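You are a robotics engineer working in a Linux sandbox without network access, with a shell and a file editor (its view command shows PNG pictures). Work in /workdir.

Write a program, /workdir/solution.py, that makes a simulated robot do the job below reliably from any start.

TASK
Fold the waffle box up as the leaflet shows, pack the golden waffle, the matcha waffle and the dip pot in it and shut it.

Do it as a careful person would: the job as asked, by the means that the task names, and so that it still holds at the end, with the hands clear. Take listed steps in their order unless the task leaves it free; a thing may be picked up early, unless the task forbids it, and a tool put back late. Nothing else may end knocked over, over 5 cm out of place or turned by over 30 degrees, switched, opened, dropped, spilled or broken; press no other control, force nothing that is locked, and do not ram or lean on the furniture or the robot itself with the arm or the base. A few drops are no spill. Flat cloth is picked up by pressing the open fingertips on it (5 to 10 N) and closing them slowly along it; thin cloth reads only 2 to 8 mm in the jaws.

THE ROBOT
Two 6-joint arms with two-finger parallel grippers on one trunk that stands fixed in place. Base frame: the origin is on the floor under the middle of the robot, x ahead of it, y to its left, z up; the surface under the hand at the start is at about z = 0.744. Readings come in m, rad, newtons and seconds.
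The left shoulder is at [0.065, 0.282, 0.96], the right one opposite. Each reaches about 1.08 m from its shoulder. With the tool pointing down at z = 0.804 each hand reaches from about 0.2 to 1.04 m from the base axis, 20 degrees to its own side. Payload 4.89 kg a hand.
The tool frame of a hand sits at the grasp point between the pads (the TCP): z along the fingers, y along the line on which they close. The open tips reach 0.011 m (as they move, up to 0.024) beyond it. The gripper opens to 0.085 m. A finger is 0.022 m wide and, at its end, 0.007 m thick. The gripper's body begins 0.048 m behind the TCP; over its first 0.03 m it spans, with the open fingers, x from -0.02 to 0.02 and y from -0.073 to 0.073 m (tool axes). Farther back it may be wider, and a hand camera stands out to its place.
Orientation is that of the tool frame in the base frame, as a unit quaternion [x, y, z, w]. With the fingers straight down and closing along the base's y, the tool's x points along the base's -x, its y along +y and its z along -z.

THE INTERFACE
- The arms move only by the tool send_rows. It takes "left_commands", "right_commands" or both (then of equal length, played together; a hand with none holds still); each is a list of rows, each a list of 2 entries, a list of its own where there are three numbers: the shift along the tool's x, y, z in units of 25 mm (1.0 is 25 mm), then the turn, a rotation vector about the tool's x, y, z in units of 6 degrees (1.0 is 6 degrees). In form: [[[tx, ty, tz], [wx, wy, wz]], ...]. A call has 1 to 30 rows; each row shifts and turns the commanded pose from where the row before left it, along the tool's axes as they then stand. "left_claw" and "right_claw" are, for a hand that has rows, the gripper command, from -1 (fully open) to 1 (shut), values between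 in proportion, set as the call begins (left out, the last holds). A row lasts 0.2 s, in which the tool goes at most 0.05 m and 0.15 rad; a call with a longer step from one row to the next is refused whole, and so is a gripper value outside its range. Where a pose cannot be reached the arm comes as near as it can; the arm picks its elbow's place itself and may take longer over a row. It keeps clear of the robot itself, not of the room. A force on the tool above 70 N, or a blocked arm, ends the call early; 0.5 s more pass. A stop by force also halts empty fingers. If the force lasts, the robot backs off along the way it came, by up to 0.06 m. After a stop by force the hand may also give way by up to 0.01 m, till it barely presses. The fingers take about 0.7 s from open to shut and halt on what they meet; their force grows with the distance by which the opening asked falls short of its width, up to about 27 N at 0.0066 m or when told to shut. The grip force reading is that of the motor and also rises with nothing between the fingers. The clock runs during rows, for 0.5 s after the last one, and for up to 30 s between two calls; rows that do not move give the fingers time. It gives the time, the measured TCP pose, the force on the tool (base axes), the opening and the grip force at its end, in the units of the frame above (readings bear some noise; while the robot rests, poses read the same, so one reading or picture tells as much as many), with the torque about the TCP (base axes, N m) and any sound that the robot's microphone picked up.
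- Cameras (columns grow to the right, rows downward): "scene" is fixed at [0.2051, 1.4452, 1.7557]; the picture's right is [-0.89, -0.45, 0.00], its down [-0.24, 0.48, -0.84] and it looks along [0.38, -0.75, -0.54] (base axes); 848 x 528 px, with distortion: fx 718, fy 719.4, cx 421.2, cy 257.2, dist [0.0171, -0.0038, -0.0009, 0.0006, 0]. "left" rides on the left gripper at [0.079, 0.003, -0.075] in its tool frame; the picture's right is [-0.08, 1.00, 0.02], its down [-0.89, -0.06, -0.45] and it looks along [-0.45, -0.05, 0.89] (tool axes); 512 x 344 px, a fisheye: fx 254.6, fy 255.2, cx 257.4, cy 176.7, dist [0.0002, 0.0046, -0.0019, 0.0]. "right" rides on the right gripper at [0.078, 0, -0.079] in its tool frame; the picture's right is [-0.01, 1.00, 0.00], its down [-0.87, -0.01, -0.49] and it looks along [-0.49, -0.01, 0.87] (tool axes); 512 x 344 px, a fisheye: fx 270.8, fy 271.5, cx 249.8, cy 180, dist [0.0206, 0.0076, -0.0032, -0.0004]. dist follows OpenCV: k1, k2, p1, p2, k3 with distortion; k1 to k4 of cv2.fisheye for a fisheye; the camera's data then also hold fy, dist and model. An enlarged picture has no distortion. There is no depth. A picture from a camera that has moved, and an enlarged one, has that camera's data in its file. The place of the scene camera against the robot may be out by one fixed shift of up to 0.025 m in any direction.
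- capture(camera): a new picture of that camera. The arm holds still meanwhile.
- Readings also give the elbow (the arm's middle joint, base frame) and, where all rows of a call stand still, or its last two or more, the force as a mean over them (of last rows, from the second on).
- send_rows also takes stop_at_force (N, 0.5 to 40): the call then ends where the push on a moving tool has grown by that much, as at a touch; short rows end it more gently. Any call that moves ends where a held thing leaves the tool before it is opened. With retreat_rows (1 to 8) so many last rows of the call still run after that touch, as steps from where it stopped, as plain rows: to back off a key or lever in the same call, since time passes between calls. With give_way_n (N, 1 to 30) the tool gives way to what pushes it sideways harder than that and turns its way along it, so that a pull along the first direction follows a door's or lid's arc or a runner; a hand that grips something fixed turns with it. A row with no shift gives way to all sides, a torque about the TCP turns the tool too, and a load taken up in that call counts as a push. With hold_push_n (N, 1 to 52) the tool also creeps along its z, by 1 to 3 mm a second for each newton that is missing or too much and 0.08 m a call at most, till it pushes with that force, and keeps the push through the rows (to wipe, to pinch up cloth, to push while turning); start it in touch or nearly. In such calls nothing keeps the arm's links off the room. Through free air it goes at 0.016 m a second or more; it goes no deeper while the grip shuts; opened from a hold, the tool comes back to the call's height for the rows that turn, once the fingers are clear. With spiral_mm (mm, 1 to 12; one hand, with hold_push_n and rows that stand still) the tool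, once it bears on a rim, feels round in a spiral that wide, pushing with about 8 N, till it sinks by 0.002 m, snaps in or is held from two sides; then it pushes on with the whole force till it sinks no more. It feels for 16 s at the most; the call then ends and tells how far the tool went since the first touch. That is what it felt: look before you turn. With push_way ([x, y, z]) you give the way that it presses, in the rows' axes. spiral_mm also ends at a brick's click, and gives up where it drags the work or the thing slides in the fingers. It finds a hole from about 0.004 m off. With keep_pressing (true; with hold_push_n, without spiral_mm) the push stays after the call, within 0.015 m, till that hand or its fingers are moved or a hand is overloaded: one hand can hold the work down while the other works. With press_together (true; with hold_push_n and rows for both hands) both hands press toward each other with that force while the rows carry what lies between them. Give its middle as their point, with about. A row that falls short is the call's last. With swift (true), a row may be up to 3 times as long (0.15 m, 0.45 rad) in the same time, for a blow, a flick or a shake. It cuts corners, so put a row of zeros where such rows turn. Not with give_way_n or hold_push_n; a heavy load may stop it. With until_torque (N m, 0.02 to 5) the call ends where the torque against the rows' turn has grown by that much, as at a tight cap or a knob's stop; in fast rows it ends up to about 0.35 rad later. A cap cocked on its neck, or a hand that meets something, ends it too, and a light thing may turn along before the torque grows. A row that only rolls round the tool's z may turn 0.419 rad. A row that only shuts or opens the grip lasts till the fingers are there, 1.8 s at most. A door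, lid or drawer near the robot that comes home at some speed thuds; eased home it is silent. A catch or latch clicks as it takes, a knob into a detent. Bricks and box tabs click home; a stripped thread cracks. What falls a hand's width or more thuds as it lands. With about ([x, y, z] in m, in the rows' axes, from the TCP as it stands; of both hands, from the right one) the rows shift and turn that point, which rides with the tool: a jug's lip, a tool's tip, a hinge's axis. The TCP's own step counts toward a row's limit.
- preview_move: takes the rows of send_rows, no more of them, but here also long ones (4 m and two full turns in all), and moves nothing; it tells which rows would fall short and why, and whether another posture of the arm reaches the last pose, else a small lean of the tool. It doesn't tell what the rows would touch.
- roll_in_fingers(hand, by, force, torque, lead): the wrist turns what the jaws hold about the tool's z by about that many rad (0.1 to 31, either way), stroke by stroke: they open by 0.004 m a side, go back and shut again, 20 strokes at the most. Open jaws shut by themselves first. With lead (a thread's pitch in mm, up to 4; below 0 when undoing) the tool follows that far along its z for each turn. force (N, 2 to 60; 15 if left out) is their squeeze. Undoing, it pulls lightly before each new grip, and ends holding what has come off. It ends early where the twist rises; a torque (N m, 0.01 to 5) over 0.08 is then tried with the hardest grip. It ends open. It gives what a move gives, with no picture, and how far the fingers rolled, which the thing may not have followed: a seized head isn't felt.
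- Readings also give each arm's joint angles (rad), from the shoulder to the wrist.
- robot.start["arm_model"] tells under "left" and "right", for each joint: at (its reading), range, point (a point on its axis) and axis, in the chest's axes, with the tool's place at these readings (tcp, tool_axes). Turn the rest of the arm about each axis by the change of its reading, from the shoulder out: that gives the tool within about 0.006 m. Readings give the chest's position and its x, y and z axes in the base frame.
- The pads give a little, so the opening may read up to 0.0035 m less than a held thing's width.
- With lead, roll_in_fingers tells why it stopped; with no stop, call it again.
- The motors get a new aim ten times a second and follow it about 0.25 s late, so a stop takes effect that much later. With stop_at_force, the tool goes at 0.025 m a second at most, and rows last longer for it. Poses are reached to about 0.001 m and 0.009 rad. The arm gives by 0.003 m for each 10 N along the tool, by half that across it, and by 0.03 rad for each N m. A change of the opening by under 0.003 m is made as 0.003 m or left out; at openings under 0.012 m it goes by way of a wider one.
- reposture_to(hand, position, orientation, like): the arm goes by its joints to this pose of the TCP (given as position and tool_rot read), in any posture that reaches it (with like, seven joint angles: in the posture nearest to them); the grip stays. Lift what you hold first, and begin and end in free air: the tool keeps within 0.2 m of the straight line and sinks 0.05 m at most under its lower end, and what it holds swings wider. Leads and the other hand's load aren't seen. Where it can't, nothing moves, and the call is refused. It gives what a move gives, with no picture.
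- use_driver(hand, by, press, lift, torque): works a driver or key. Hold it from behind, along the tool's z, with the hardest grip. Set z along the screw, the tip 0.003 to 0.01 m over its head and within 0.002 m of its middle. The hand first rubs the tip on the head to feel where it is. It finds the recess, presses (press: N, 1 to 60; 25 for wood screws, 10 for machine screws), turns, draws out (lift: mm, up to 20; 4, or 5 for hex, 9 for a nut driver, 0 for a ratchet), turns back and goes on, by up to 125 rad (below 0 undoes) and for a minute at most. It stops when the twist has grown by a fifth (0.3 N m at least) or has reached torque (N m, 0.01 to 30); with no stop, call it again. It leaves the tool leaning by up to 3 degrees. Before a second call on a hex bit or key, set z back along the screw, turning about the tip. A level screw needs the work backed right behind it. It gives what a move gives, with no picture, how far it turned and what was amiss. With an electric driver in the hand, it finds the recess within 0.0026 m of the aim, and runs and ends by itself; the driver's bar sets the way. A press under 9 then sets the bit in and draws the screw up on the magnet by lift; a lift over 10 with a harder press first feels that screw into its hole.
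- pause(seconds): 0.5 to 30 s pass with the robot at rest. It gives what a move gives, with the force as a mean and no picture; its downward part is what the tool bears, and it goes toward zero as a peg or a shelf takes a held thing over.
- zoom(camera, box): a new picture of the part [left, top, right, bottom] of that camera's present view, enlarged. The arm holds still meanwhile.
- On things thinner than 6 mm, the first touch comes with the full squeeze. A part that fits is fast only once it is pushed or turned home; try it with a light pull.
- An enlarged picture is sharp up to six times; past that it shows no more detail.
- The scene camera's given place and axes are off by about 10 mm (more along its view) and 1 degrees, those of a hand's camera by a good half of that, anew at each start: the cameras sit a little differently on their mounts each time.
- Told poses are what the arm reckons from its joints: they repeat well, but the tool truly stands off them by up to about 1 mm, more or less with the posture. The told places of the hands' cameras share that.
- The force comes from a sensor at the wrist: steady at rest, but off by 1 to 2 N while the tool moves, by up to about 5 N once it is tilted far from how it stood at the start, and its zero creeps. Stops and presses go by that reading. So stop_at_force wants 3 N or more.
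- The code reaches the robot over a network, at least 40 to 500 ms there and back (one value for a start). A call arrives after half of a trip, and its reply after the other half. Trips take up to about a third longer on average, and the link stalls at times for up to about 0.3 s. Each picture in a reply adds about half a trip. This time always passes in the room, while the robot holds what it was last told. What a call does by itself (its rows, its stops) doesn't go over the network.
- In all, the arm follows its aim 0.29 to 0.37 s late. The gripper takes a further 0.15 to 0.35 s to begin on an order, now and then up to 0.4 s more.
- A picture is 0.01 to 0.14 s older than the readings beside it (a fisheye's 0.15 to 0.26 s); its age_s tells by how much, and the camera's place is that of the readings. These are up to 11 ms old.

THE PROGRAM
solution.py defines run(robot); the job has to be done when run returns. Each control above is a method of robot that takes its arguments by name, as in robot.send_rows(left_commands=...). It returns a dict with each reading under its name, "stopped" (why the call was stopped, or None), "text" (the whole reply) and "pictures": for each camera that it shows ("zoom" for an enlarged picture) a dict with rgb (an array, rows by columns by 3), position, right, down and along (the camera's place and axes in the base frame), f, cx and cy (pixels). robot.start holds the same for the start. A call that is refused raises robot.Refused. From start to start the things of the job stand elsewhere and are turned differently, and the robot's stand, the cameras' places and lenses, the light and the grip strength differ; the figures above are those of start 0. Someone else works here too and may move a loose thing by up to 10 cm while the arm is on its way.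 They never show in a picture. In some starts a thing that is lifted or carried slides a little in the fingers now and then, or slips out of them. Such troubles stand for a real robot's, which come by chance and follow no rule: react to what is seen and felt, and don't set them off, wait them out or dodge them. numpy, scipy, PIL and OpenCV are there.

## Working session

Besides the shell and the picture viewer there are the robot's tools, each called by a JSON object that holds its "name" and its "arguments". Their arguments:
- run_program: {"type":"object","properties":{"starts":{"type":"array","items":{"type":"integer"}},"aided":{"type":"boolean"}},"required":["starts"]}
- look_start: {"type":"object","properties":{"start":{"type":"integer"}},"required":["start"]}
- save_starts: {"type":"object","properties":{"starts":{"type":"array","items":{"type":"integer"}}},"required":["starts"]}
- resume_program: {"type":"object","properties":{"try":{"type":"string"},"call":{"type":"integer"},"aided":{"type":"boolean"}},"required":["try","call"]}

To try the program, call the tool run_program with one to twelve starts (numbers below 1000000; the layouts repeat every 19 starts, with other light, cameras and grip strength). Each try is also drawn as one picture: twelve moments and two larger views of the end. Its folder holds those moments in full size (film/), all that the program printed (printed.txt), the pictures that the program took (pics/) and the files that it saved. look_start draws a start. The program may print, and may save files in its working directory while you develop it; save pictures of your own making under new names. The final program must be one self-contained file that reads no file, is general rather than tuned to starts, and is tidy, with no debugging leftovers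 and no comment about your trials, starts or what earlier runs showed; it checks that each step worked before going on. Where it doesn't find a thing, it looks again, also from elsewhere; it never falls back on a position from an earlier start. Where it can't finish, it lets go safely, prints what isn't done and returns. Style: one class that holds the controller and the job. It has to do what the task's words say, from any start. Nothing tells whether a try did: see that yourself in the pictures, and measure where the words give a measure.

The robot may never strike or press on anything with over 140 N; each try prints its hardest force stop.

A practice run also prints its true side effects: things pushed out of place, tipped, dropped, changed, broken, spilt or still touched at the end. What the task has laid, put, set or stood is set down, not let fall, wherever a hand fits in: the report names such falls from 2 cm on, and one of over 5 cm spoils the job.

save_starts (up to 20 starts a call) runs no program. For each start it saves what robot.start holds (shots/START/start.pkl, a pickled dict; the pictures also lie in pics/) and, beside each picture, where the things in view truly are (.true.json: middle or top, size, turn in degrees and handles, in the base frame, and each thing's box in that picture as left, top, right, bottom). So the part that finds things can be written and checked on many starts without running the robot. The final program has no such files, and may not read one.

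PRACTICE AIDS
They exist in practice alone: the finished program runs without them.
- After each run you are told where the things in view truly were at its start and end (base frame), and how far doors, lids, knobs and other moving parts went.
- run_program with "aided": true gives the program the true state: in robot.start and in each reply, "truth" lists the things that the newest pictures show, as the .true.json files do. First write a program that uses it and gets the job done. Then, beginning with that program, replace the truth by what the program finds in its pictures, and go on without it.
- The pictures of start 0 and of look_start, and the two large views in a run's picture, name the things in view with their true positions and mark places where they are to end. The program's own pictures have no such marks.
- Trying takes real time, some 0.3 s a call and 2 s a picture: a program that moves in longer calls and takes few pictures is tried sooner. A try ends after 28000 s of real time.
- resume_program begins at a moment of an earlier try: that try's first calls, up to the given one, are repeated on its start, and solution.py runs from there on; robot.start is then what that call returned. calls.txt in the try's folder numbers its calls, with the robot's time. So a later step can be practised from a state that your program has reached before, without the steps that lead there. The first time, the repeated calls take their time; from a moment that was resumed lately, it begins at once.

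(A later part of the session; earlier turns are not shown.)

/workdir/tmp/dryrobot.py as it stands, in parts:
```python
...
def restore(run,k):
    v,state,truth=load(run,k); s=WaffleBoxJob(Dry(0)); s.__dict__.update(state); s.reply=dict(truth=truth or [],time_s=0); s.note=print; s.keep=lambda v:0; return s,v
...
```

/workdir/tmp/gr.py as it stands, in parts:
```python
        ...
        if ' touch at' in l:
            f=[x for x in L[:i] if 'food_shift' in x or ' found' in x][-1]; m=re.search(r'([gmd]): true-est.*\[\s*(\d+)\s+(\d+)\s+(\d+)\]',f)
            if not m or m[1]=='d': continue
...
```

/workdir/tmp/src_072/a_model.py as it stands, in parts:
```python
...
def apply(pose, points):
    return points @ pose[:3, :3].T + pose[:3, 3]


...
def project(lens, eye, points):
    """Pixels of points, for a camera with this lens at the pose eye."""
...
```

```bash
cd /workdir && awk '/STEP fold_up left side/{f=1} /STEP break_wall/{f=0} f' runs/072_start159/log.txt | grep -E "STEP|box|pressed|ear|side" | cut -c1-130 | head -60; cat > tmp/z1.py <<'E'
exec(open('/workdir/tmp/dryrobot.py').read())
rows=[]
for a in sys.argv[1:]:
    run,k=a.split(':'); s,v=restore(run,int(k))
    p=project(v.lens, s.eye(v) if hasattr(s,'eye') else v.eye, apply(s.box, np.array([[0,76,20.]])))[0]
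    im=cv2.getRectSubPix(v.rgb[...,::-1].copy(),(160,240),tuple(p))
    rows.append(cv2.resize(im,None,fx=2.5,fy=2.5,interpolation=cv2.INTER_CUBIC))
cv2.imwrite('sheet.png',np.hstack(rows))
E
python3 tmp/z1.py 072_start159:39 072_start159:40 072_start159:43 072_start159:44
```

```text
206 STEP fold_up left side
226 box 0.80 0.80 0.80 0.80  
253 box 0.66 0.66 0.66 0.66  
279 box 0.66 0.66 0.65 0.66  
321 pressed to 151.5
324 pressed to 152.0
333 pressed to 152.4
344 box 0.58 0.58 0.56 0.58  LS 92/?
344 CHECK left side 
344 STEP fold_ear right back ear
364 ear 90 l at [46.  85.9 16.2] err [-0.4  0.5 -0.8] F [1.3 0.4 2.1] w0.0  
372 ear top l at [56.6 42.4 16.3] err [ 0.1  0.5 -0.7] F [-0.   0.4  1.8] w0.0  
375 ear off l at [117.8  63.3  41.7] err [ 0.  -0.  -0.3] F [ 0.2 -0.   0.4] w0.0  
378 side l at [101.4  63.7  41.3] err [ 3.9  0.4 -0.6] F [13.1 -0.2 -2.3] w0.0  
387 box 0.65 0.65 0.65 0.65  RBE 86/?
387 CHECK right back ear 
387 STEP fold_ear left back ear
409 box 0.57 0.57 0.56 0.57  
435 box 0.59 0.59 0.61 0.59  
462 box 0.67 0.67 0.64 0.67  
482 ear 90 l at [-47.1  85.   17.4] err [-0.6 -0.4  0.4] F [-0.2  0.3  0.7] w0.0  
490 ear top l at [-57.5  41.1  17. ] err [-0.7 -1.   0. ] F [0.9 0.5 0.1] w0.0  
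493 ear off l at [-118.3   63.3   41.8] err [-0.4  0.1 -0.2] F [0.3 0.2 0.4] w0.0  
496 side l at [-99.3  62.9  41.8] err [-1.8 -0.4 -0.2] F [-4.5  0.5  2.4] w0.0  
508 box 0.65 0.65 0.65 0.65  LBE 79/?
508 CHECK left back ear 
508 STEP fold_ear right front ear
535 box 0.62 0.62 0.57 0.62  
560 box 0.61 0.61 0.63 0.61  
587 box 0.53 0.53 0.53 0.53  
604 ear 90 l at [ 46.1 -85.4  16.3] err [-0.4 -0.  -0.7] F [ 0.1 -0.  -1. ] w0.0  
612 ear top l at [ 56.8 -42.5  16.2] err [-0.1 -0.5 -0.8] F [-0.7 -0.5 -0.2] w0.0  
616 ear off l at [118.2 -63.9  42. ] err [ 0.4 -0.5  0. ] F [-0.2 -0.  -0.4] w0.0  
618 side l at [102.3 -63.4  41.3] err [ 4.7 -0.1 -0.6] F [14.6 -0.7 -2.6] w0.0  
628 box 0.68 0.68 0.71 0.68  RFE 88/?
628 CHECK right front ear 
628 STEP fold_ear left front ear
659 box 0.63 0.63 0.59 0.63  
686 box 0.63 0.63 0.64 0.63  
716 box 0.85 0.85 0.85 0.85  
732 ear 90 r at [-45.2 -85.4  18.1] err [1.3 0.2 1.1] F [-0.6 -0.4  0.4] w0.0  
740 ear top r at [-55.5 -42.1  18.2] err [0.7 0.2 1.2] F [-0.5 -0.1  3.3] w0.0  
744 ear off r at [-116.6  -62.8   42. ] err [ 0.8  0.5 -0. ] F [-0.3 -0.  -0.5] w0.0  
746 side r at [-98.9 -63.6  42.1] err [-1.9 -0.2  0.1] F [-10.7  -1.5   2.1] w0.0  
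755 box 0.92 0.92 0.92 0.92  LFE 90/?
755 CHECK left front ear [ WARN:0@0.272] global loadsave.cpp:1063 imwrite_ Unsupported depth image for selected encoder is fallbacked to CV_8U.
```

```bash
cd /workdir && cat src/d_plan.py
```

```text
    # ------------------------------------------------------------------ sharing out the work

    @staticmethod
    def strokes(name, rows, width, rolls=(90, -90), shifts=(0,), hands=HANDS, leans=(0, -12, 12, -25, 25)):
        """The ways in which a hand can make a stroke across this panel's crease."""
        crease = level(np.r_[PANELS[name].hinge[:2], 0, heading(PANELS[name].out)])
        ways = [SimpleNamespace(hand=hand, frame=crease @ rigid(shift * Y), width=width, cost=abs(lean) / 3,
                                grip=turn(X, lean) @ turn(Z, roll) @ DOWN)
                for hand, roll, lean, shift in product(hands, rolls, leans, shifts)]
        for way in ways:
            way.poses = stroke(way, rows, width)
        return ways

    def room_for(self, shape, card, skip):
        """Room at each pose of an arm whose first balls (skip) may touch the card; 25 is plenty."""
        table, *room = self.room_blocks()
        gaps = [self.clearance(shape, room), 2 * self.clearance(shape, self.food_blocks()),
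                3 * self.clearance(shape, [table], skip=6), 3 * self.clearance(shape, card, skip=skip)]
        return np.minimum(np.min(gaps, 0), 25)

    def rank(self, ways, card):
        """The ways, the best first. A way may have partners, one of which the other hand is to take."""
        for way in ways:
            way.shape = arm_shape(way.hand, self.box @ np.array(way.poses), way.width)
            way.room = self.room_for(way.shape, card, 12).min()
            if hasattr(way, 'partners'):
                way.partner = self.rank(way.partners, card)[0]
                way.room = min(way.room, way.partner.room, 2 * arm_gaps(way.shape, way.partner.shape).min())
        return sorted(ways, key=lambda way: way.cost - way.room)

    def held_angles(self, hold):
        """The angles that change when the box is held down so: held by its lid, the tray tips up."""
        tipped = max(self.angles['floor'], self.angles['back wall'] + self.angles['lid'] - 3)
        return {'floor': min(tipped, 55), 'back wall': -3, 'lid': 0} if hold is ON_LID else {}

    def pair(self, ways, hold, folded, least):
        """The best way together with a pose in which the other hand holds the box, and their score."""
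        held = self.held_angles(hold)
        stages = [self.card_blocks(**held, **dict(zip(folded, angles)))
                  for angles in np.linspace([self.angles[name] for name in folded], list(folded.values()), 6)]
        still = [blocks[0] for blocks in zip(*stages) if (blocks[0][0] == blocks[-1][0]).all()]
        swept = [block for blocks in zip(*stages) if (blocks[0][0] != blocks[-1][0]).any() for block in blocks]
        ways = self.rank(ways, still)
        best = SimpleNamespace(score=least, room=-np.inf)
        for hand in OTHER[ways[0].hand], ways[0].hand:
            own = [way for way in ways if way.hand != hand and way.room - way.cost + 5 > best.score]
            if not own:
                continue
            poses = np.array([inv(self.box) @ self.pose(hand)] + [rigid(spot) @ pose for spot in hold.spots for pose in HOLDS])
            tips = poses[:, :3, 3] + TIP[2] * poses[:, :3, 2]
            shape = arm_shape(hand, self.box @ poses, 0)
            room = self.room_for(shape, still + swept, 6)
            costs = norm(tips - hold.spots.mean(0), axis=1) / 30 + 4 * (1 + poses[:, 2, 2])
            costs += self.retries * np.random.default_rng(self.retries).random(len(poses)) * 9
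            costs[0] = -5 if self.holder and self.holder.hand == hand and self.holder.hold is hold else np.inf
            for way in own:
                off_line = abs(apply(inv(way.frame), tips)[:, 1]) / 4 if hold is ON_LID else 0
                total = costs + way.cost + off_line
                hopeful = np.flatnonzero(np.minimum(room, way.room) - total > best.score)
                if len(hopeful):
                    gaps = arm_gaps(SimpleNamespace(centres=shape.centres[hopeful], radii=shape.radii), way.shape)
                    gaps = np.minimum(np.minimum(gaps, room[hopeful]), way.room)
                    scores = gaps - total[hopeful] - 2 * np.maximum(10 - gaps, 0)
                    k = scores.argmax()
                    if scores[k] > best.score:
                        best = SimpleNamespace(score=scores[k], room=gaps[k], way=way,
                                               hold=poses[hopeful[k]] if hopeful[k] else None)
                        best.why = way.room, room[hopeful[k]], hopeful[k]  #dbg
        return best

    def team_up(self, ways, hold, **folded):
        """Choose a way, and hold the box down with the other hand, clear of it and of the folded card."""
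        plan = self.make_room(lambda least: self.pair(ways, hold, folded, least))
        self.note('team %s room %.0f cost %.0f hold %d' % (plan.way.hand, plan.room, plan.way.cost, plan.hold is not None), *(['(%.0f %.0f %d)' % plan.why] if plan.room < 15 else []))  #dbg
        hand = plan.way.hand
        if plan.hold is None:
            self.bear_down(OTHER[hand], hold.force)
        else:
            self.let_go()
            self.park(hand)
            self.hold_down(OTHER[hand], plan.hold, hold)
            self.find_held_box(hand)
        return plan.way

    def find_held_box(self, hand):
        before = self.box
        self.inspect(hand)
        if abs(apply(self.box - before, PANELS['floor'].corners)).max() > 20:
            self.let_go()
            raise RuntimeError('the box has moved')

    def hold_down(self, hand, pose, hold):
        """Come down on card that the shut fingers touch in this pose, and push on it."""
        offset = vec(0, -35, 125) if hold is ON_LID else 65 * Z
        self.travel(hand, self.box @ rigid(offset) @ pose, 0)
        self.holder = SimpleNamespace(hand=hand, hold=hold, free={name: self.angles[name] for name in BACK[:2]})
        self.angles.update(self.held_angles(hold))
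        self.run_path(hand, [rigid(6 * unit(offset)) @ pose], stop_at_force=7)
        outward = unit((self.aim[hand][:3, 3] - ARM_BASE * MIRROR[hand]) * (1, 1, 0)) @ self.box[:3, :3]
        self.run_path(hand, [pose, rigid(-(1.5 + hold.force / 4) * (Z + 0.18 * outward)) @ pose], step=4)
        self.bear_down(hand, hold.force)

    def bear_down(self, hand, force):
        """Bring a hand's push to this force, straight down."""
        for _ in range(4):
            excess = self.force(hand) - force * Z
            if norm(excess) > 3 and excess[2] > -0.8 * force:
                self.nudge(hand, excess / 3.1)
        self.log('press', hand)  #dbg
        if self.force(hand)[2] < force / 2:
            raise RuntimeError(f'the {hand} hand finds nothing to press on')

    def lift_off(self, hand, height=80):
        """Ease a hand's push and raise it, as far as the room allows."""
        self.move({hand: [rigid(self.pose(hand)[:3, 3] + 3 * Z, self.aim[hand][:3, :3])]}, step=8, wait=0)
        poses = np.array([rigid(up * Z) @ self.aim[hand] for up in np.linspace(0, height, 9)])
        gaps = self.clearance(arm_shape(hand, poses, self.width(hand)), self.room_blocks()[1:])
        self.move({hand: poses[np.cumprod(gaps >= min(gaps[0], 0)) > 0][-1:]})

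    def let_go(self):
        """Take away the hand that holds the box, and leave the tray standing flat."""
        if self.holder:
            hand = self.holder.hand
            self.park(OTHER[hand])
            if self.holder.hold is ON_LID:
                self.angles.update(self.holder.free)
            self.holder = None
            self.lift_off(hand)
        if self.angles['floor'] > 4:
            self.lower_tray()

    def lower_tray(self):
        """A tray that was tipped up may stay so, balanced by the lid; push its floor down."""
        rows = [(-30, 150, 12), (-50, 52 * np.tan(np.radians(self.angles['floor'])), 12)]
        way = self.rank(self.strokes('back wall', rows, 0, rolls=(0, 180)), self.card_blocks())[0]
        self.note('tray %s room %.0f cost %.0f' % (way.hand, way.room, way.cost), self.box_error())  #dbg
        self.park(OTHER[way.hand])
        self.enter(way, rows[0])
        self.move({way.hand: [self.box @ pose for pose in stroke(way, [rows[1], (-52, 8, 12)])]}, stop_at_force=8)
        self.log('tray', way.hand)  #dbg
        self.angles['floor'] = 0
        self.sweep(way, rows[:1])
        self.inspect(way.hand)

    def awkwardness(self, place):
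        """Grows as a place of the box lies far from an arm, askew to the table or near the counter."""
        reach = max(norm(apply(level(place), 60 * Y) - ARM_BASE * MIRROR[hand]) for hand in HANDS)
        along = apply(inv(level(self.corner)) @ level(place), 65 * Y)[1]
        return reach / 15 + abs(wrap(place[3] - self.corner[3], 180)) / 10 + max(0, 720 - along) / 25

    def other_places(self):
        """Places along the table's edge that the box can be slid to, the handiest first."""
        outline = vec(*product((-0.5, 0, 0.5), (-0.5, 0.5), (0, 1)))
        things = [apply(level(food.place), outline * food.size) for food in self.foods.values()]
        things = np.concatenate(things + [apply(level(self.leaflet), np.linspace(-Y, Y, 12) * LEAFLET_WIDTH / 2)])
        card = self.card_blocks()

        def gap(place):
            return block_gaps(apply(self.box @ inv(level(place)), things), card).min()

        borne, margins = np.r_[PANELS['floor'].corners, [200 * Y]], vec(18, 18, 18, 18, 45)
        places, least = [], min(12, gap(self.place) - 2)
        for along, skew in product(range(300, 1000, 40), (-24, -12, 0, 12, 24)):
            yaw = skew + 90 - 90 * self.far
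            middle = apply(level(self.corner), vec((margins - borne @ turn(Z, yaw)[0]).max(), along, 0))
            place = np.r_[middle[:2], self.place[2], self.place[3] + wrap(self.corner[3] + yaw - self.place[3])]
            if gap(place) > 35 and min(map(gap, np.linspace(self.place, place, 9))) > least:
                places.append(place)
        return sorted(places, key=self.awkwardness)

    def make_room(self, planner):
        """The planner's best plan. If it is cramped here and less so elsewhere, slide the box there first."""
        present, goal = planner(-40).score, None
        handles = [name for name in (self.near + ' side', OTHER[self.near] + ' side') if self.angles[name] > 70]
        if handles:
            here, holder, best = self.place, self.holder, present - self.awkwardness(self.place) + 7
            self.holder = None
            for self.place in self.other_places():
                least = max(best + self.awkwardness(self.place), min(present, 18), -40)
                score = planner(least).score if least < 24 else least
                if score > least:
                    best, goal = score - self.awkwardness(self.place), self.place
            self.place, self.holder = here, holder
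        if goal is not None:
            self.note('move by', goal - self.place, 'from %.0f' % present)  #dbg
            self.slide_box(handles[0], goal)
        plan = planner(-40)
        if plan.room < 0:
            raise RuntimeError('the hands have no room for it')
        return plan

    def slide_box(self, side, goal):
        """Pinch a standing side and slide the box to another place."""
        self.let_go()
        start = self.place.copy()
        moves = [inv(self.box) @ level(place) for place in np.linspace(start, goal, 8)]
        ways = self.strokes(side, [(1, 85, 0), (1, 34 if self.packed else 28, 0)], 0, shifts=(0, -30, 30))
        for way in ways:
            way.poses += [move @ way.poses[1] for move in moves]
        way = self.rank(ways, [])[0]
        self.note('slide %s room %.0f cost %.0f' % (way.hand, way.room, way.cost))  #dbg
        if way.room < 0:
            raise RuntimeError('no hand can slide the box')
        self.park(OTHER[way.hand])
        self.find_held_box(way.hand)
        self.travel(way.hand, self.box @ way.poses[0], 40)
        self.run_path(way.hand, [way.poses[1]], stop_at_force=5)
        self.set_grip(way.hand, 0)
        self.run_path(way.hand, way.poses[2:], step=12)
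        self.place += goal - start
        self.set_grip(way.hand, 40)
        self.nudge(way.hand, 60 * Z)
        self.find_held_box(way.hand)
```

```bash
cd /workdir && ls -la sheet.png tmp/sheet.png; sed -n '/def inspect/,/def find_table/p' src/c_vision.py | head -90
```

```text
-rw-r--r-- 1 agent agent 833920 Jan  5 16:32 tmp/sheet.png
    def inspect(self, hand, *names):
        """See where the box is and how it is folded, at these creases and those that stand free."""
        points = self.card_points([*PANELS, *names * 4])
        for group in (('floor', 'back wall'), ('front wall', 'inner wall'), ('back wall', 'lid')):
            names += group * bool(4 < self.angles[group[0]] < 80)
        names, views = [name for name in PANELS if name in names], []
        place, expected = self.place, self.angles
        for distance, least in ((250, 0.5), (280, 0.46), (430, 0.42), (250, 0.38)):
            views = views[-1:] + [self.look(hand, points, distance, views)]
            self.place, self.angles = place, expected
            share, change = self.find_box(views, names)
            if share < least:
                points = self.card_points()
            elif len(views) > 1 or (change < 13 and 'lid' not in names):
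                return
        self.place, self.angles = place, expected
        raise RuntimeError("the box can't be made out")

    def check(self, hand, name, least, *names):
        """Make sure by sight that a panel is folded at least so far."""
        self.inspect(hand, name, *names)
        self.note('CHECK', name, self.true_angles())  #dbg
        if self.angles[name] < least:
            raise RuntimeError(f'the {name} is not folded')

    def off_blank(self, grid, margin):
        """Which points of a grid on the table lie at least so many cells from the blank."""
        above = SimpleNamespace(eye=rigid(self.place[:3] + 1e4 * Z))
        card = np.isfinite(self.card_depth(above, panel_poses(self.box, self.angles), grid))
        return cv2.dilate(np.uint8(card), None, iterations=margin) == 0

    def find_table(self, views):ls: cannot access 'sheet.png': No such file or directory
```

View /workdir/tmp/sheet.png

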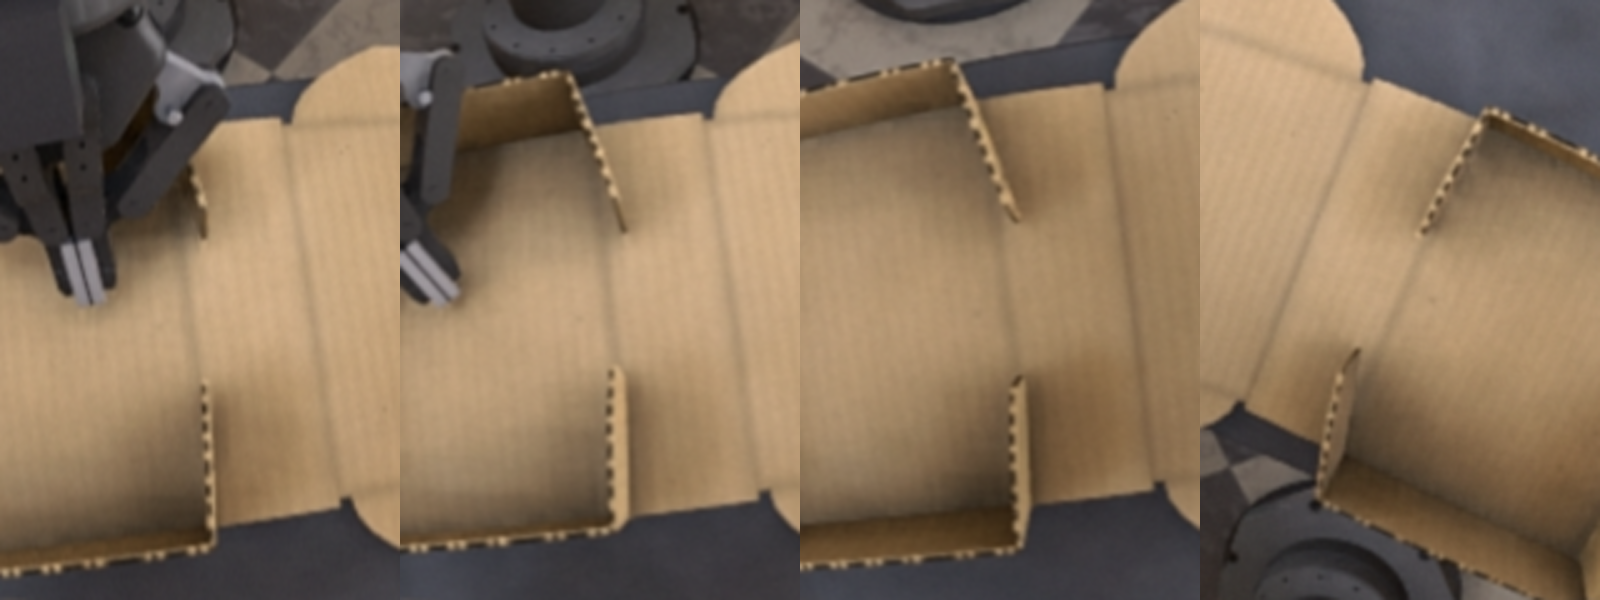

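```bash
cd /workdir && grep -hoE " (LBE|RBE) [-0-9]+/[0-9]+" runs/06[678]*/log.txt runs/07[01]*/log.txt | awk '{print $2}' | sort -t/ -k2,2n -k1,1n | uniq -c | awk '{printf "%s×%s ", $2,$1}'; echo; grep -hoE " (LFE|RFE) [-0-9]+/[0-9]+" runs/06[678]*/log.txt runs/07[01]*/log.txt | awk '{print $2}' | cut -d/ -f2 | sort -n | uniq -c | awk '{printf "%s×%s ", $2,$1}'; echo;  grep -hoE " (LS|RS) [-0-9]+/[0-9]+" runs/06[678]*/log.txt runs/07[01]*/log.txt | awk '{print $2}' | cut -d/ -f2 | sort -n | uniq -c | awk '{printf "%s×%s ", $2,$1}'; echo; sed -n 228,300p runs/072_start163/log.txt | cut -c1-110 | sed 's/ H \[.*//' | grep -v view
```

```text
18/18×3 19/18×1 18/21×1 19/21×1 24/25×1 25/25×1 25/32×1 81/83×1 77/84×1 84/84×3 85/84×3 89/84×1 78/85×1 79/85×5 80/85×5 81/85×7 82/85×3 83/85×3 84/85×3 85/85×7 86/85×4 87/85×3 88/85×7 89/85×2 90/85×1 72/86×1 79/86×1 80/86×3 81/86×4 82/86×1 83/86×1 84/86×1 85/86×8 86/86×5 87/86×10 88/86×5 89/86×2 92/86×1 79/87×1 88/87×1 
84×12 85×46 86×27 87×5 88×1 89×1 91×1 92×3 93×1 94×1 
0×18 46×2 64×1 65×1 86×17 87×36 88×24 89×17 90×4 
984 box 0.67 0.67 0.67 0.67  BW 26/? L 4/?
984 CHECK back wall 
984 STEP fold_up left wing
984 team right room 18 cost 0 hold 1
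1026 press l at [ 17.8 199.1   9.6] err [ 2.7 -1.9 15.4] F [-1.1 -1.8 48. ] w0.0  
1034 box 0.55 0.59 0.53 0.55  F 28/? BW -2/?
1045  sw r [51.2  7.6] F [0.1 0.2] 
1047  sw r [51.5 -2.7] F [0.1 0.1] 
1048  sw r [50.4 -3.3] F [1.1 2.4] 
1050  sw r [44.5 -1. ] F [13.5  7.6] 
1052 >> ['stopped in row 3 (right hand): the held thing left the tool; the commanded pose is now the measured 
1056  sw r [52.5  9. ] F [ 0.2 -0.1] 
1057  sw r [45.1 -0. ] F [ 0.5 -0.2] 
1061  sw r [-14.6  31.6] F [ 0.4 -0.2] 
1063  sw r [45.2 75.9] F [ 0.1 -0.4] 
1070  sw r [-30.2  15.9] F [-0.1  0.4] 
1072  sw r [-30.3  14.5] F [0.3 0. ] 
1073 pressed to 160.8
1075 pressed to 160.8
1079 pressed to 160.8
1082  sw r [25.9 86.1] F [-0.4 -0.2] 
1086 box 0.61 0.68 0.53 0.61  F 27/? BW -1/? LW 13/?
1095 box 0.61 0.70 0.55 0.70  F 25/? BW -2/? LW 7/?
1095 CHECK left wing 
1095 TROUBLE the left wing is not folded
1095 STEP fold_up left wing
1106 tray left room 25 cost 0 
1111 resync left [-0.9  0.  -1.8] 0.005
1119 tray l at [-0.3 23.9  7.7] err [-0.2 -0.6 -0.4] F [-0.1 -0.6 -0.1] w0.0  
1120  sw l [-30.1 150. ] F [-0.2 -0.8] 
1126 box 0.70 0.70 0.69 0.70  BW 29/? L 2/?
1138 box 0.56 0.54 0.53 0.56  BW 28/? L 4/?
1142 box 0.47 0.43 0.48 0.47  BW 27/? L 5/? LW 6/?
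1150 box 0.58 0.58 0.58 0.58  BW 28/? L 4/? LW 6/?
1150 move by [ -15.6 -104.9    0.   -25.9] from 11
1150 slide left room 25 cost 0
1163 box 0.70 0.72 0.70 0.70  BW 30/? L 1/?
1176 box 0.66 0.67 0.67 0.66  BW 30/? L 1/?
1203 box 0.70 0.67 0.66 0.70  BW 28/? L 4/?
1216 box 0.72 0.71 0.70 0.72  BW 30/? L 0/?
1216 team right room 22 cost 0 hold 1
1221 resync right [-0.6  0.1  2.3] 0.004
1240 press l at [ 24.5 212.9   9.7] err [ 3.4  1.5 16.9] F [-1.1 -1.5 49.4] w0.0  
1250 box 0.76 0.80 0.80 0.76  F 28/? BW -1/?
1267  sw r [50.2  7.6] F [0.6 0.1] 
1269  sw r [49.6 -2.2] F [-0.1 -0.2] 
1270  sw r [50.1 -3.2] F [0.5 2.3] 
1272  sw r [43.1 -1. ] F [7.6 1.5] 
1273  sw r [42.5 -1.4] F [15.5  3.6] 
1274 >> ['stopped in row 4 (right hand): the held thing left the tool; the commanded pose is now the measured 
1278  sw r [52.6  9. ] F [-0.1 -0.2] 
1280  sw r [45.2 -0.8] F [-0.   0.2] 
1283  sw r [-14.2  32.7] F [3.7 2. ] 
1285  sw r [45.4 75.5] F [-0.4 -0.2] 
1289 resync right [-1.4 -0.2  0.7] 0.010
1294  sw r [-31.3  15.9] F [1.4 3. ] 
1295 pressed to 159.7
1297 pressed to 159.8
1302 pressed to 159.9
1304  sw r [24.8 84.7] F [ 0.4 -0.1] 
```

```bash
cd /workdir && sed -n '/def raise_lid/,$p' src/f_pack.py; sed -n 455,582p runs/072_start163/log.txt | cut -c1-130 | sed 's/ H \[.*//' | grep -v "resync"
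```

```text
    def raise_lid(self, names):
        """Lift the open lid till its creases keep it high enough for a hand to get behind it."""
        wall, lid = self.angles['back wall'], self.angles['lid']
        if wall + lid > 55:
            return
        arc = [(out, max(up, 8), tilt) for out, up, tilt in scooping((53.2, 125), [(wall - 6, lid), (66, lid + 8), (90, 35)])]
        away = [(arc[0][0] + 70, arc[0][1], 55), (arc[0][0] + 80, arc[0][1] + 40, 45)]
        way = self.team_up(self.strokes('back wall', away + arc[::-3], 75), ON_WALL, **dict(zip(names, (90, 35))))
        self.enter(way, away[1], 75)
        self.angles.update(zip(names, (50, 15)))
        self.sweep(way, away[:1] + arc, 75, step=20)
        self.pause(10)
        self.sweep(way, arc[::-1] + away, 75, step=20)
        self.check(way.hand, 'back wall', 26, 'lid')

    def shut(self, names):
        """With the open hand astride the back corner, bring the lid down; tuck the flap in with the other."""
        def astride(lid):
            return 1.8, 44.2, 90 - lid + np.degrees(np.arcsin(12 * sin(lid) / 75))

        def tucking(way, lid, flap):
            out, up = chain((153, 180), (53.2, 90), (142.9, 90 - lid), (28, 90 - lid - flap), (1.5, 180 - lid - flap))
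            normal = vec(-cos(lid + flap), 0, sin(lid + flap))
            return way.frame @ fingertip(vec(out, 0, up), normal, turn(Y, 45) @ way.grip)

        def together(lids, flap):
            stopped = self.move({front.hand: [self.box @ tucking(front, lid, flap) for lid in lids],
                                 rear.hand: [self.box @ pose for pose in stroke(rear, map(astride, lids), 75)]})
            if stopped:
                raise RuntimeError(f'the arms stopped: {stopped}')

        def is_shut():
            return self.angles['back wall'] + self.angles['lid'] > 172

        if is_shut():
            return
        under = [(190, 60, 62), (112.4, 26.6, 62), (75.2, 46.2, 60), (30.2, 50.7, 58)]
        ways = self.strokes('back wall', [*under, *map(astride, (35, 60, 90)), (20, 100, 9)], 75)
        for way in ways:
            way.partners = self.strokes('front wall', [(55, 125, 45), (24, 66, 45), (60, 110, 45)], 0, (0, 180), hands=[OTHER[way.hand]])
            for partner in way.partners:
                partner.poses[1:1] = [tucking(partner, 68, 40), tucking(partner, 76, 122)]
        rear = self.team_up(ways, ON_WALL, **dict(zip(names, (90, 55))))
        front = rear.partner
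        self.enter(rear, under[0], 75)
        self.angles.update(zip(names, (90, 55)))
        self.sweep(rear, [*under[1:], *map(astride, (35, 45, 55))], 75, step=15)
        self.log('55', front.hand)  #dbg
        if self.force(front.hand)[2] < ON_WALL.force / 3:
            raise RuntimeError('the box has slipped away')
        self.holder = None
        self.lift_off(front.hand, 12)
        self.nudge(front.hand, -50 * Y)
        self.travel(front.hand, self.box @ front.poses[0])
        self.sweep(rear, [astride(68)], 75)
        self.log('68', rear.hand)  #dbg
        spring = self.load(rear)[1]
        self.run_path(front.hand, [tucking(front, 68, flap) for flap in (40, 55, 70, 90, 108)], step=8)
        for flap in (122, 134, 146):
            together([68, *range(68, 77)], flap)
            self.log('in', front.hand)  #dbg
            self.log('in', rear.hand)  #dbg
            if self.load(rear)[1] < spring + 1.5:
                break
            together(range(76, 67, -1), flap)
        else:
            raise RuntimeError('the flap stands on the front wall')
        self.run_path(front.hand, front.poses[-2:], step=15)
        self.sweep(rear, map(astride, range(77, 92)), 75, stop_at_force=12)
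        self.angles.update(zip(names, (89, 91, 88)))
        self.pause(20)
        self.log('held', rear.hand)  #dbg
        self.nudge(rear.hand, vec(0, 6, 10), step=2)
        self.sweep(rear, [(20, 100, 9)], 75)
        self.pause(5)
        self.inspect(rear.hand, 'back wall', 'lid')
        self.note('CHECK lid', self.true_angles())  #dbg
        if not is_shut():
            raise RuntimeError('the lid stands open')
2335 view 89 right
2335 box 0.62 0.62 0.63 0.62  BW 32/? L 3/?
2340 view 90 right
2340 packed [48.5 48.5 24. ] d:?
2340   at [-41.1   1.7   3.  179.7]
2340 STEP draw_in dip pot
2340 STEP raise_lid ('back wall', 'lid', 'flap')
2340 team left room 25 cost 0 hold 1
2359 press r at [  4.2 -66.4  60.4] err [1.  0.4 9.3] F [-0.2 -1.2 19.9] w0.0  
2363 view 91 left
2363 box 0.48 0.48 0.65 0.65  BW 32/? L 3/?
2372 view 92 left
2372 box 0.53 0.53 0.58 0.53  BW 31/? L 3/?
2390  sw l [-69.4 157.6] F [1.6 1.3] 
2409  sw l [238.5 122.7] F [0.2 0.4] 
2415 view 93 left
2415 box 0.66 0.67 0.52 0.66  BW 37/? L 6/?
2422 view 94 left
2422 box 0.65 0.64 0.40 0.65  BW 36/? L 7/?
2422 CHECK back wall 
2422 STEP shut ('back wall', 'lid', 'flap')
2422 team left room 25 cost 0 hold 1
2445 press r at [ -0.7 -66.4  62.1] err [ 0.3 -0.1  7.1] F [-0.5  0.9 17.9] w0.0  
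2450 view 95 left
2450 box 0.64 0.64 0.61 0.64  BW 35/? L 8/?
2458 view 96 left
2458 box 0.54 0.53 0.55 0.54  BW 35/? L 9/?
2480  sw l [ 1.9 45.3] F [0.7 0.4] 
2480 55 r at [ -0.5 -66.5  62. ] err [ 0.6 -0.5  7. ] F [-0.1 -0.5 17.8] w0.0  
2487  sw l [ 1.7 45.2] F [0.4 1.2] 
2487 68 l at [ 1.  41.2 56.3] err [0.8 0.  1. ] F [1.2 0.4 1.2] w75.7  
2493 in r at [ -0.9 -65.1  63.3] err [-0.8  0.2  4.4] F [-0.2 -1.4 11.3] w0.0  
2493 in l at [ 1.1 40.8 52.6] err [0.9 0.8 2.3] F [2.3 3.9 2.8] w76.0  
2498 in r at [ -0.9 -58.9  59.9] err [-0.8  0.3  1.3] F [-0.4 -0.5  3.3] w0.0  
2498 in l at [ 0.7 40.9 52.2] err [0.5 0.9 1.9] F [1.4 2.  2. ] w75.7  
2505  sw l [ 1.7 47. ] F [0.6 5.4] 
2525 held l at [ 1.3 39.8 43.3] err [1.2 0.1 2.9] F [0.6 0.7 4.9] w76.0  
2528  sw l [ 20.8 100.4] F [ 0.6 -0.5] 
2538 view 97 left
2538 box 0.61 0.61 0.46 0.61  BW 90/? L 11/?
2550 view 98 left
2550 box 0.36 0.39 0.28 0.36  BW 67/? L 42/?
2558 view 99 left
2558 box 0.77 0.78 0.30 0.77  BW 51/? L 51/?
2558 CHECK lid 
2558 TROUBLE the lid stands open
2558 STEP shut ('back wall', 'lid', 'flap')
2585 view 100 left
2585 box 0.69 0.69 0.69 0.69  BW 52/? L 51/? F 54/?
2594 view 101 left
2594 box 0.68 0.68 0.58 0.68  BW 52/? L 50/? F 54/?
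2594 team left room 25 cost 0 hold 1
2616 press r at [ -0.9 -68.   63.3] err [ 0.2 -0.1  7.5] F [-0.3 -0.6 17.7] w0.0  
2622 view 102 left
2622 box 0.71 0.71 0.71 0.71  BW 52/? L 50/?
2629 view 103 left
2629 box 0.67 0.67 0.66 0.67  BW 52/? L 50/?
2643  sw l [ 2.8 44.3] F [3. 1.] 
2643 55 r at [ -1.2 -68.1  63.3] err [ 0.2 -0.1  7.5] F [ 0.  -0.8 17.5] w0.0  
2656  sw l [ 2.5 44.4] F [2.3 0.3] 
2656 68 l at [ 0.8 42.  55.5] err [0.7 0.7 0.2] F [1.6 2.3 0.3] w75.1  
2662 in r at [ -1.  -65.4  63.6] err [-1.   0.   4.7] F [-0.4 -1.  10.6] w0.0  
2662 in l at [ 0.3 41.3 52.1] err [0.2 1.2 1.8] F [1.7 4.3 2.5] w75.7  
2668 in r at [ -1.2 -59.7  60.3] err [-1.2 -0.5  1.7] F [-0.1 -0.8  4. ] w0.0  
2668 in l at [ 0.3 41.6 51.3] err [0.3 1.5 1. ] F [1.4 3.8 2.2] w75.7  
2673 in r at [ -1.1 -53.5  60. ] err [-1.1 -0.7  0. ] F [ 0.4 -3.1  0.3] w0.0  
2673 in l at [ 0.1 42.7 50.4] err [0.1 2.7 0.1] F [2.7 4.7 2. ] w75.7  
2676 TROUBLE the flap stands on the front wall
2676 STEP shut ('back wall', 'lid', 'flap')
2698 view 104 left
2698 box 0.64 0.15 0.20 0.64  BW 51/? L 51/? F 81/?
2707 view 105 left
2707 box 0.65 0.00 0.15 0.65  BW 51/? L 50/? F 75/?
2707 team left room 25 cost 0 hold 1
2728 press r at [ 48.5 -66.6  61.7] err [-0.1 -0.6  8.7] F [-0.3  0.4 19.1] w0.0  
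2733 view 106 left
2733 box 0.84 0.84 0.84 0.84  BW 53/? L 48/?
2740 view 107 left
2740 box 0.79 0.79 0.78 0.79  BW 52/? L 49/?
2753  sw l [ 1.7 45.5] F [ 2.5 -0.1] 
2753 55 r at [ 48.2 -66.9  61.7] err [-0.  -0.7  8.7] F [ 0.3  0.  19. ] w0.0  
2766  sw l [ 1.5 45.5] F [ 1.9 -0.2] 
2766 68 l at [-0.6 41.1 56.7] err [-0.5 -0.1  1.4] F [ 1.   1.9 -0.2] w75.1  
2772 in r at [ -1.1 -64.8  63.3] err [-1.1  0.7  4.5] F [-0.9  0.1 10.4] w0.0  
2772 in l at [-0.  40.3 52.6] err [0.1 0.2 2.3] F [0.6 4.1 2.1] w75.7  
2778 in r at [ -1.5 -59.7  59.1] err [-1.4 -0.3  0.7] F [-0. -1.  1.] w0.0  
2778 in l at [-0.1 40.8 51.9] err [-0.1  0.6  1.6] F [1.6 0.6 2.5] w75.7  
2783 in r at [ -1.3 -53.5  60. ] err [-1.2 -0.6  0.1] F [-0.8 -1.8 -0.2] w0.0  
2783 in l at [ 0.1 41.7 52. ] err [0.2 1.6 1.7] F [1.7 3.9 1.8] w75.7  
2786 TROUBLE the flap stands on the front wall
2786 STEP shut ('back wall', 'lid', 'flap')
2807 view 108 left
2807 box 0.60 0.00 0.00 0.60  BW 51/? L 50/? F 77/?
2816 view 109 left
2816 box 0.65 0.32 0.12 0.65  BW 51/? L 50/? F 77/?
2816 team left room 25 cost 0 hold 1
2840 press r at [-51.9 -67.9  63.3] err [ 0.4 -0.2  8.4] F [ 2.3  0.2 18.1] w0.0  
2846 view 110 left
2846 box 0.72 0.72 0.72 0.72  BW 52/? L 49/?
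2854 view 111 left
2854 box 0.66 0.66 0.70 0.66  BW 53/? L 48/?
2868  sw l [ 1.5 45.5] F [ 2.3 -0.5] 
2868 55 r at [-51.7 -67.7  63.2] err [ 0.1 -0.4  8.4] F [ 1.8 -0.3 18.4] w0.0  
2880  sw l [ 1.4 45.7] F [1.8 0.2] 
2880 68 l at [-0.1 40.8 56.7] err [-0.  -0.5  1.4] F [1.4 1.8 0.2] w75.1  
2887 in r at [ -1.3 -64.4  63. ] err [-1.3  1.   4.2] F [-1.3 -0.3  9.4] w0.0  
2887 in l at [-0.1 40.2 52.2] err [-0.1  0.2  1.9] F [2.3 2.5 1.6] w75.7  
2893  sw l [ 1.5 47.3] F [1.8 6.4] 
2913 held l at [ 0.3 39.6 43.4] err [ 0.3 -0.1  3. ] F [1.8 2.  5.9] w76.0  
2916  sw l [ 20.4 100.6] F [ 2.  -0.5] 
2926 view 112 left
2926 box 0.62 0.56 0.51 0.62  BW 84/? L 19/?
2937 view 113 left
2937 box 0.37 0.37 0.29 0.37  BW 71/? L 36/?
2945 view 114 left
2945 box 0.75 0.76 0.24 0.75  BW 52/? L 50/?
2945 CHECK lid 
2945 TROUBLE the lid stands open
```

```bash
cd /workdir && for d in runs/072_start15[2-8] runs/072_start16[0-2] runs/070_start13[5-8]; do echo "== $d"; awk '/STEP shut/{f=1} f' $d/log.txt | grep -E " (68|in|held) . at" | cut -c1-125 | sed 's/true-est.*//; s/^[0-9]* //; s/ w[0-9.]* / /'; done; ls runs/072_start163/film
```

```text
== runs/072_start152
68 l at [ 0.3 41.5 56.3] err [0.1 0.2 1. ] F [0.9 0.4 0.6]  
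in r at [  0.8 -66.1  64.3] err [ 0.6 -0.6  5.4] F [-0.4 -2.8 12.7]  
in l at [ 0.3 43.  50.5] err [0.3 2.8 0.3] F [ 0.4  3.1 -1.2]  
held l at [ 0.5 40.8 41.1] err [0.5 1.  0.7] F [ 0.1 -0.   0.7]  
== runs/072_start153
68 r at [-1.3 41.3 55.2] err [-1.2  0.  -0.1] F [-0.4  0.6  1.3]  
in l at [  0.5 -64.8  63.1] err [ 0.6 -0.7  3.8] F [ 3.7 -4.8 11.2]  
in r at [-1.2 41.4 49.3] err [-1.1  1.2 -1. ] F [-2.   3.1 -0.2]  
held r at [-1.2 40.3 39.9] err [-1.3  0.6 -0.4] F [-0.7  0.8  1.5]  
== runs/072_start154
68 l at [ 1.8 42.6 56. ] err [1.8 1.3 0.7] F [0.2 0.5 1.5]  
in r at [  0.5 -64.7  63.6] err [0.4 0.2 4.5] F [-1.  -1.5  7.7]  
in l at [ 1.9 41.6 51. ] err [1.9 1.6 0.7] F [1.2 2.3 1.3]  
held l at [ 1.5 41.1 41.1] err [1.7 1.3 0.7] F [-0.4 -1.2  2.4]  
== runs/072_start155
68 l at [ 0.6 41.3 57.3] err [0.6 0.2 2. ] F [-0.1  0.9  2.3]  
in r at [  0.5 -64.6  63.6] err [ 0.5 -0.5  4.3] F [-2.6 -3.5 12.1]  
in l at [ 0.4 41.  51. ] err [0.5 0.9 0.7] F [ 0.9  5.1 -0.3]  
held l at [ 0.8 40.3 41.6] err [0.8 0.6 1.3] F [-0.2  1.8  2. ]  
== runs/072_start156
68 r at [-0.5 41.3 56.1] err [-0.5  0.   0.9] F [-3.2  0.2  2.5]  
in l at [ -1.1 -66.1  62.8] err [-1.  -1.8  3.7] F [-0.2 -2.1  7.4]  
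in r at [-1.8 41.7 50.3] err [-1.6  1.5  0.1] F [-4.3  3.2  0.7]  
held r at [-1.1 40.5 41.2] err [-1.   0.6  0.8] F [-4.9 -0.4  2.3]  
== runs/072_start157
68 l at [ 1.  41.3 55.7] err [1.1 0.  0.4] F [ 0.7  0.6 -0.7]  
in r at [  0.1 -65.9  63.5] err [ 0.1 -1.1  4.5] F [-0.5 -2.3 10.3]  
in l at [ 1.2 40.5 52.9] err [1.1 0.5 2.5] F [1.  2.4 0.2]  
held l at [ 0.7 40.5 41.3] err [0.8 0.7 1. ] F [ 1.1  0.3 -3.1]  
== runs/072_start158
68 l at [ 0.3 41.7 56.1] err [0.4 0.6 0.8] F [ 0.6 -0.3  1. ]  
in r at [ -0.6 -65.1  64.2] err [-0.6  0.3  5.4] F [-1.2 -0.6 12. ]  
in l at [ 0.7 41.4 53.2] err [0.8 1.4 2.9] F [-0.2  1.8  2.3]  
held l at [ 0.7 40.3 40.9] err [0.7 0.4 0.5] F [ 0.2 -2.  -1.3]  
== runs/072_start160
68 r at [ 0.4 40.9 56.5] err [ 0.3 -0.3  1.3] F [-0.5  1.5  2.9]  
in l at [ -0.3 -66.1  64.3] err [-0.3 -1.9  5.1] F [ 2.6 -2.5 14.8]  
in r at [-0.6 41.8 50.8] err [-0.6  1.7  0.5] F [0.2 7.1 0.5]  
held r at [-0.4 39.9 41.3] err [-0.4  0.1  0.9] F [-0.8  2.   2.6]  
== runs/072_start161
68 l at [ 1.1 41.4 55.8] err [1.1 0.3 0.5] F [-0.5  0.1  0.4]  
in r at [  0.3 -65.5  64.1] err [ 0.2 -0.7  5. ] F [-2.3 -1.2 11.2]  
in l at [ 1.2 42.1 50.1] err [ 1.1  2.  -0.1] F [ 1.2  3.  -2.1]  
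held l at [ 0.1 41.1 41.1] err [-0.   1.3  0.8] F [ 1.  -0.4 -1.1]  
== runs/072_start162
68 r at [-0.5 40.9 56.5] err [-0.4 -0.3  1.2] F [-0.4  0.3  3.1]  
in l at [  0.2 -65.5  64. ] err [ 0.3 -1.4  4.7] F [ 1.5 -3.2 14.6]  
in r at [-1.4 42.4 50.5] err [-1.3  2.2  0.3] F [-0.5  4.4  1.9]  
held r at [-0.6 40.1 40.4] err [-0.7  0.2  0.1] F [-0.4  0.5  1.6]  
== runs/070_start135
68 l at [ 1.7 41.8 54.5] err [ 1.6  0.5 -0.7] F [-0.7  1.9  0.6]  
in r at [  0.8 -65.4  63.4] err [ 0.7 -0.7  4.3] F [-3.1 -4.7 11.2] BW=86.4 LLW=94.9 L=79.7 LF=110 
in l at [ 1.7 41.7 49. ] err [ 1.5  1.5 -1.2] F [ 0.8  4.5 -2.7]  
held l at [ 1.2 40.9 39.6] err [ 1.2  1.1 -0.7] F [-1.1  0.3 -0.1]  
== runs/070_start136
68 l at [ 1.6 40.9 54.5] err [ 1.8 -0.2 -0.8] F [-0.3  1.8  2.1]  
in r at [  0.  -65.9  62.9] err [ 0.1 -1.1  3.9] F [-1.8 -5.2  9.3] BW=86.4 L=80 LF=111.8 
in l at [ 0.9 41.3 48.5] err [ 1.1  1.  -1.7] F [ 0.3  3.8 -0.4]  
held l at [ 1.4 39.5 39.7] err [ 1.4 -0.3 -0.6] F [-1.4  1.3  2.1]  
== runs/070_start137
68 r at [ 0.4 42.  56.1] err [0.3 0.7 0.8] F [-1.2  1.6  0.3]  
in l at [  0.1 -65.1  63.2] err [ 0.1 -1.   3.9] F [ 1.6 -1.2 10.4] BW=86.9 L=78 LF=107.8 
in r at [ 0.5 42.1 50.5] err [0.4 1.9 0.3] F [ 0.3  5.1 -1.1]  
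held r at [-0.1 40.3 41. ] err [-0.2  0.5  0.6] F [-0.7  2.2 -1.7]  
== runs/070_start138
68 l at [ 0.7 41.8 56. ] err [0.7 0.5 0.8] F [ 1.2 -0.8  3. ]  
in r at [  0.2 -64.7  64. ] err [ 0.1 -0.6  4.7] F [-3.8 -3.2 11.8] BW=87.2 L=79.1 LF=111.5 
in l at [ 0.2 42.1 50.3] err [0.2 1.9 0.1] F [0.8 3.5 2.3]  
held l at [ 0.3 39.7 40.1] err [ 0.4 -0.1 -0.2] F [ 1.1 -2.9  3.7]  
00_0s.png
01_56s.png
02_123s.png
03_265s.png
04_422s.png
05_669s.png
06_927s.png
07_1163s.png
08_1434s.png
09_1964s.png
10_2430s.png
11_2960s.png
```

```bash
cd /workdir && cat > tmp/z1.py <<'E'
exec(open('/workdir/tmp/dryrobot.py').read())
rows=[]
for a in sys.argv[1:]:
    run,k=a.split(':'); s,v=restore(run,int(k))
    p=project(v.lens, v.eye, apply(s.box, np.array([[0,60,40.]])))[0]
    im=cv2.getRectSubPix(np.uint8(v.rgb[...,::-1]).copy(),(300,240),tuple(p))
    rows.append(cv2.resize(im,None,fx=1.7,fy=1.7,interpolation=cv2.INTER_CUBIC))
rows+=[rows[0]*0]*(-len(rows)%3)
cv2.imwrite('sheet.png',np.vstack([np.hstack(rows[i:i+3]) for i in range(0,len(rows),3)]))
E
python3 tmp/z1.py 072_start163:{90,96,97,98,99,101}
```

```text
(no output)
```

View /workdir/tmp/sheet.png

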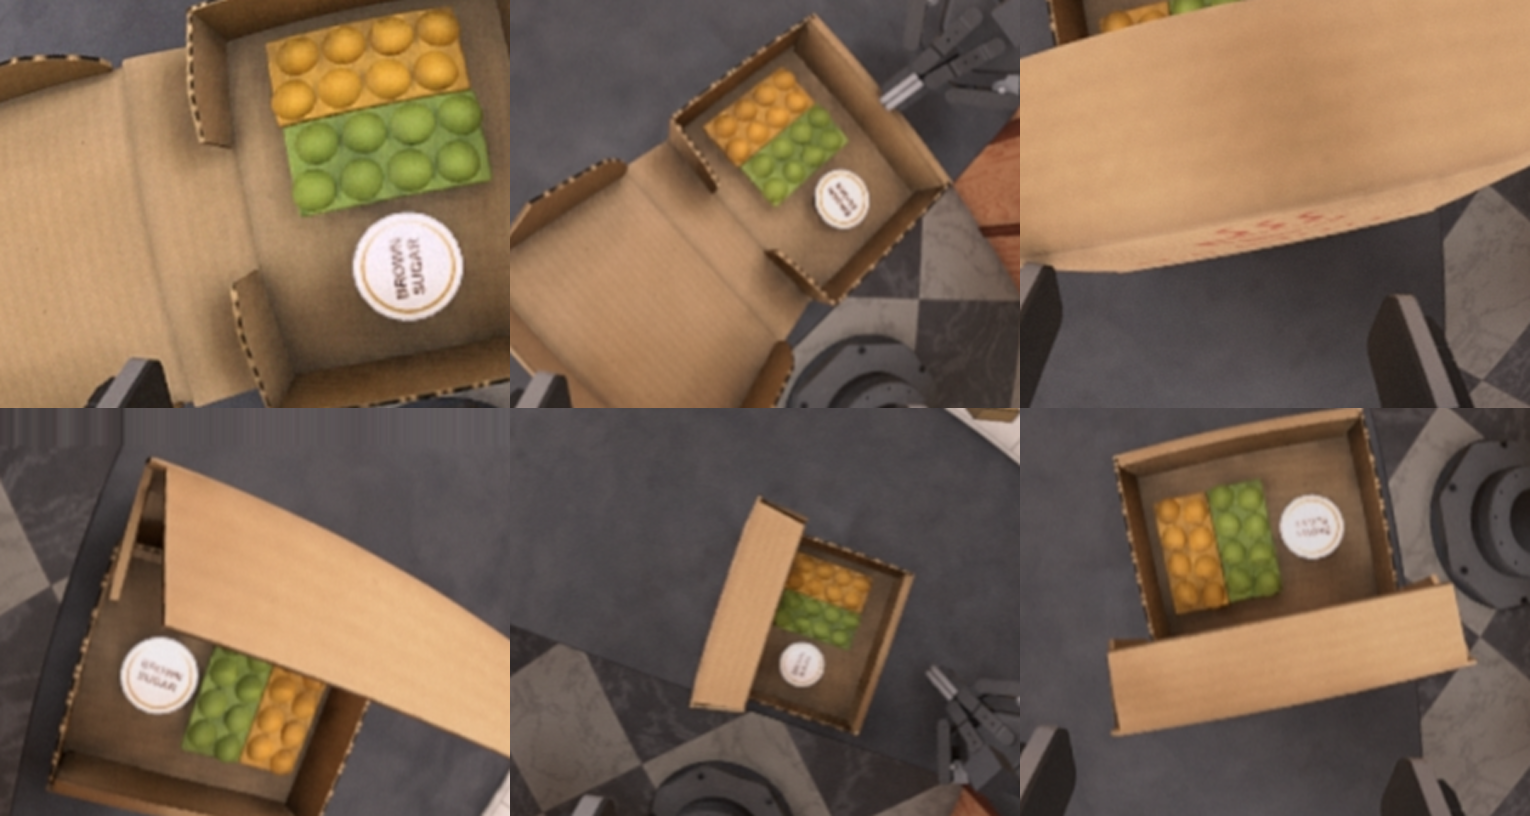

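```bash
cd /workdir && sed -n '/def card_points/,/def inspect/p' src/c_vision.py | sed -n '/def fit_box/,/def find_box/p' | head -70; cat resume.sh; cat dev/x7.py; grep -E "RW|LW|packed|  at " runs/072_start163/log.txt | cut -c1-100; python3 - <<'E'
exec(open('/workdir/tmp/dryrobot.py').read())
rows=[]
for k,pt in ((98,(-88,60,60)),(100,(88,80,60)),(100,(-88,80,60)),(101,(88,80,60)),(102,(88,80,60)),(103,(88,80,60)),(93,(88,130,60)),(94,(88,130,60))):
    s,v=restore('072_start163',k)
    p=project(v.lens, v.eye, apply(s.box, np.array([pt],float)))[0]
    im=cv2.getRectSubPix(np.uint8(v.rgb[...,::-1]).copy(),(150,150),tuple(p))
    rows.append(cv2.resize(im,None,fx=2.5,fy=2.5,interpolation=cv2.INTER_CUBIC))
cv2.imwrite('sheet.png',np.vstack([np.hstack(rows[i:i+4]) for i in range(0,len(rows),4)]))
E
```

```text
#!/bin/bash
# usage: resume.sh run view dev/file.py ; prints the call to resume from
cd /workdir; python3 tmp/embed.py $1 $2 && ./build.sh tmp/state.py "${@:3}"
def trial(s):
    global VERBOSE; VERBOSE = True
    s.clicks = 2; s.carried = None; s.packed = {}
    for n, f in s.foods.items(): f.name = n
    for step in s.steps()[12:]:
        s.attempt(*step)
    s.back_off(); s.inspect('left')
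1086 box 0.61 0.68 0.53 0.61  F 27/? BW -1/? LW 13/?
1095 box 0.61 0.70 0.55 0.70  F 25/? BW -2/? LW 7/?
1142 box 0.47 0.43 0.48 0.47  BW 27/? L 5/? LW 6/?
1150 box 0.58 0.58 0.58 0.58  BW 28/? L 4/? LW 6/?
1315 box 0.79 0.76 0.78 0.79  F 28/? BW 0/? LW 95/?
1449 box 0.67 0.67 0.66 0.67  F 30/? BW -2/? RW 88/?
1761 packed [97.9 46.6 21. ] g:?
1761   at [19.8  2.8  3.  89.7]
1829 packed [96.6 45.4 21. ] g:?
1829   at [56.3  3.   3.  89.6]
2000 packed [96.6 45.4 21. ] m:?
2000   at [-24.1   0.8   3.   89.6]
2058 packed [94.1 44.1 21. ] m:?
2058   at [11.6  0.8  3.  89.6]
2340 packed [48.5 48.5 24. ] d:?
2340   at [-41.1   1.7   3.  179.7]
```

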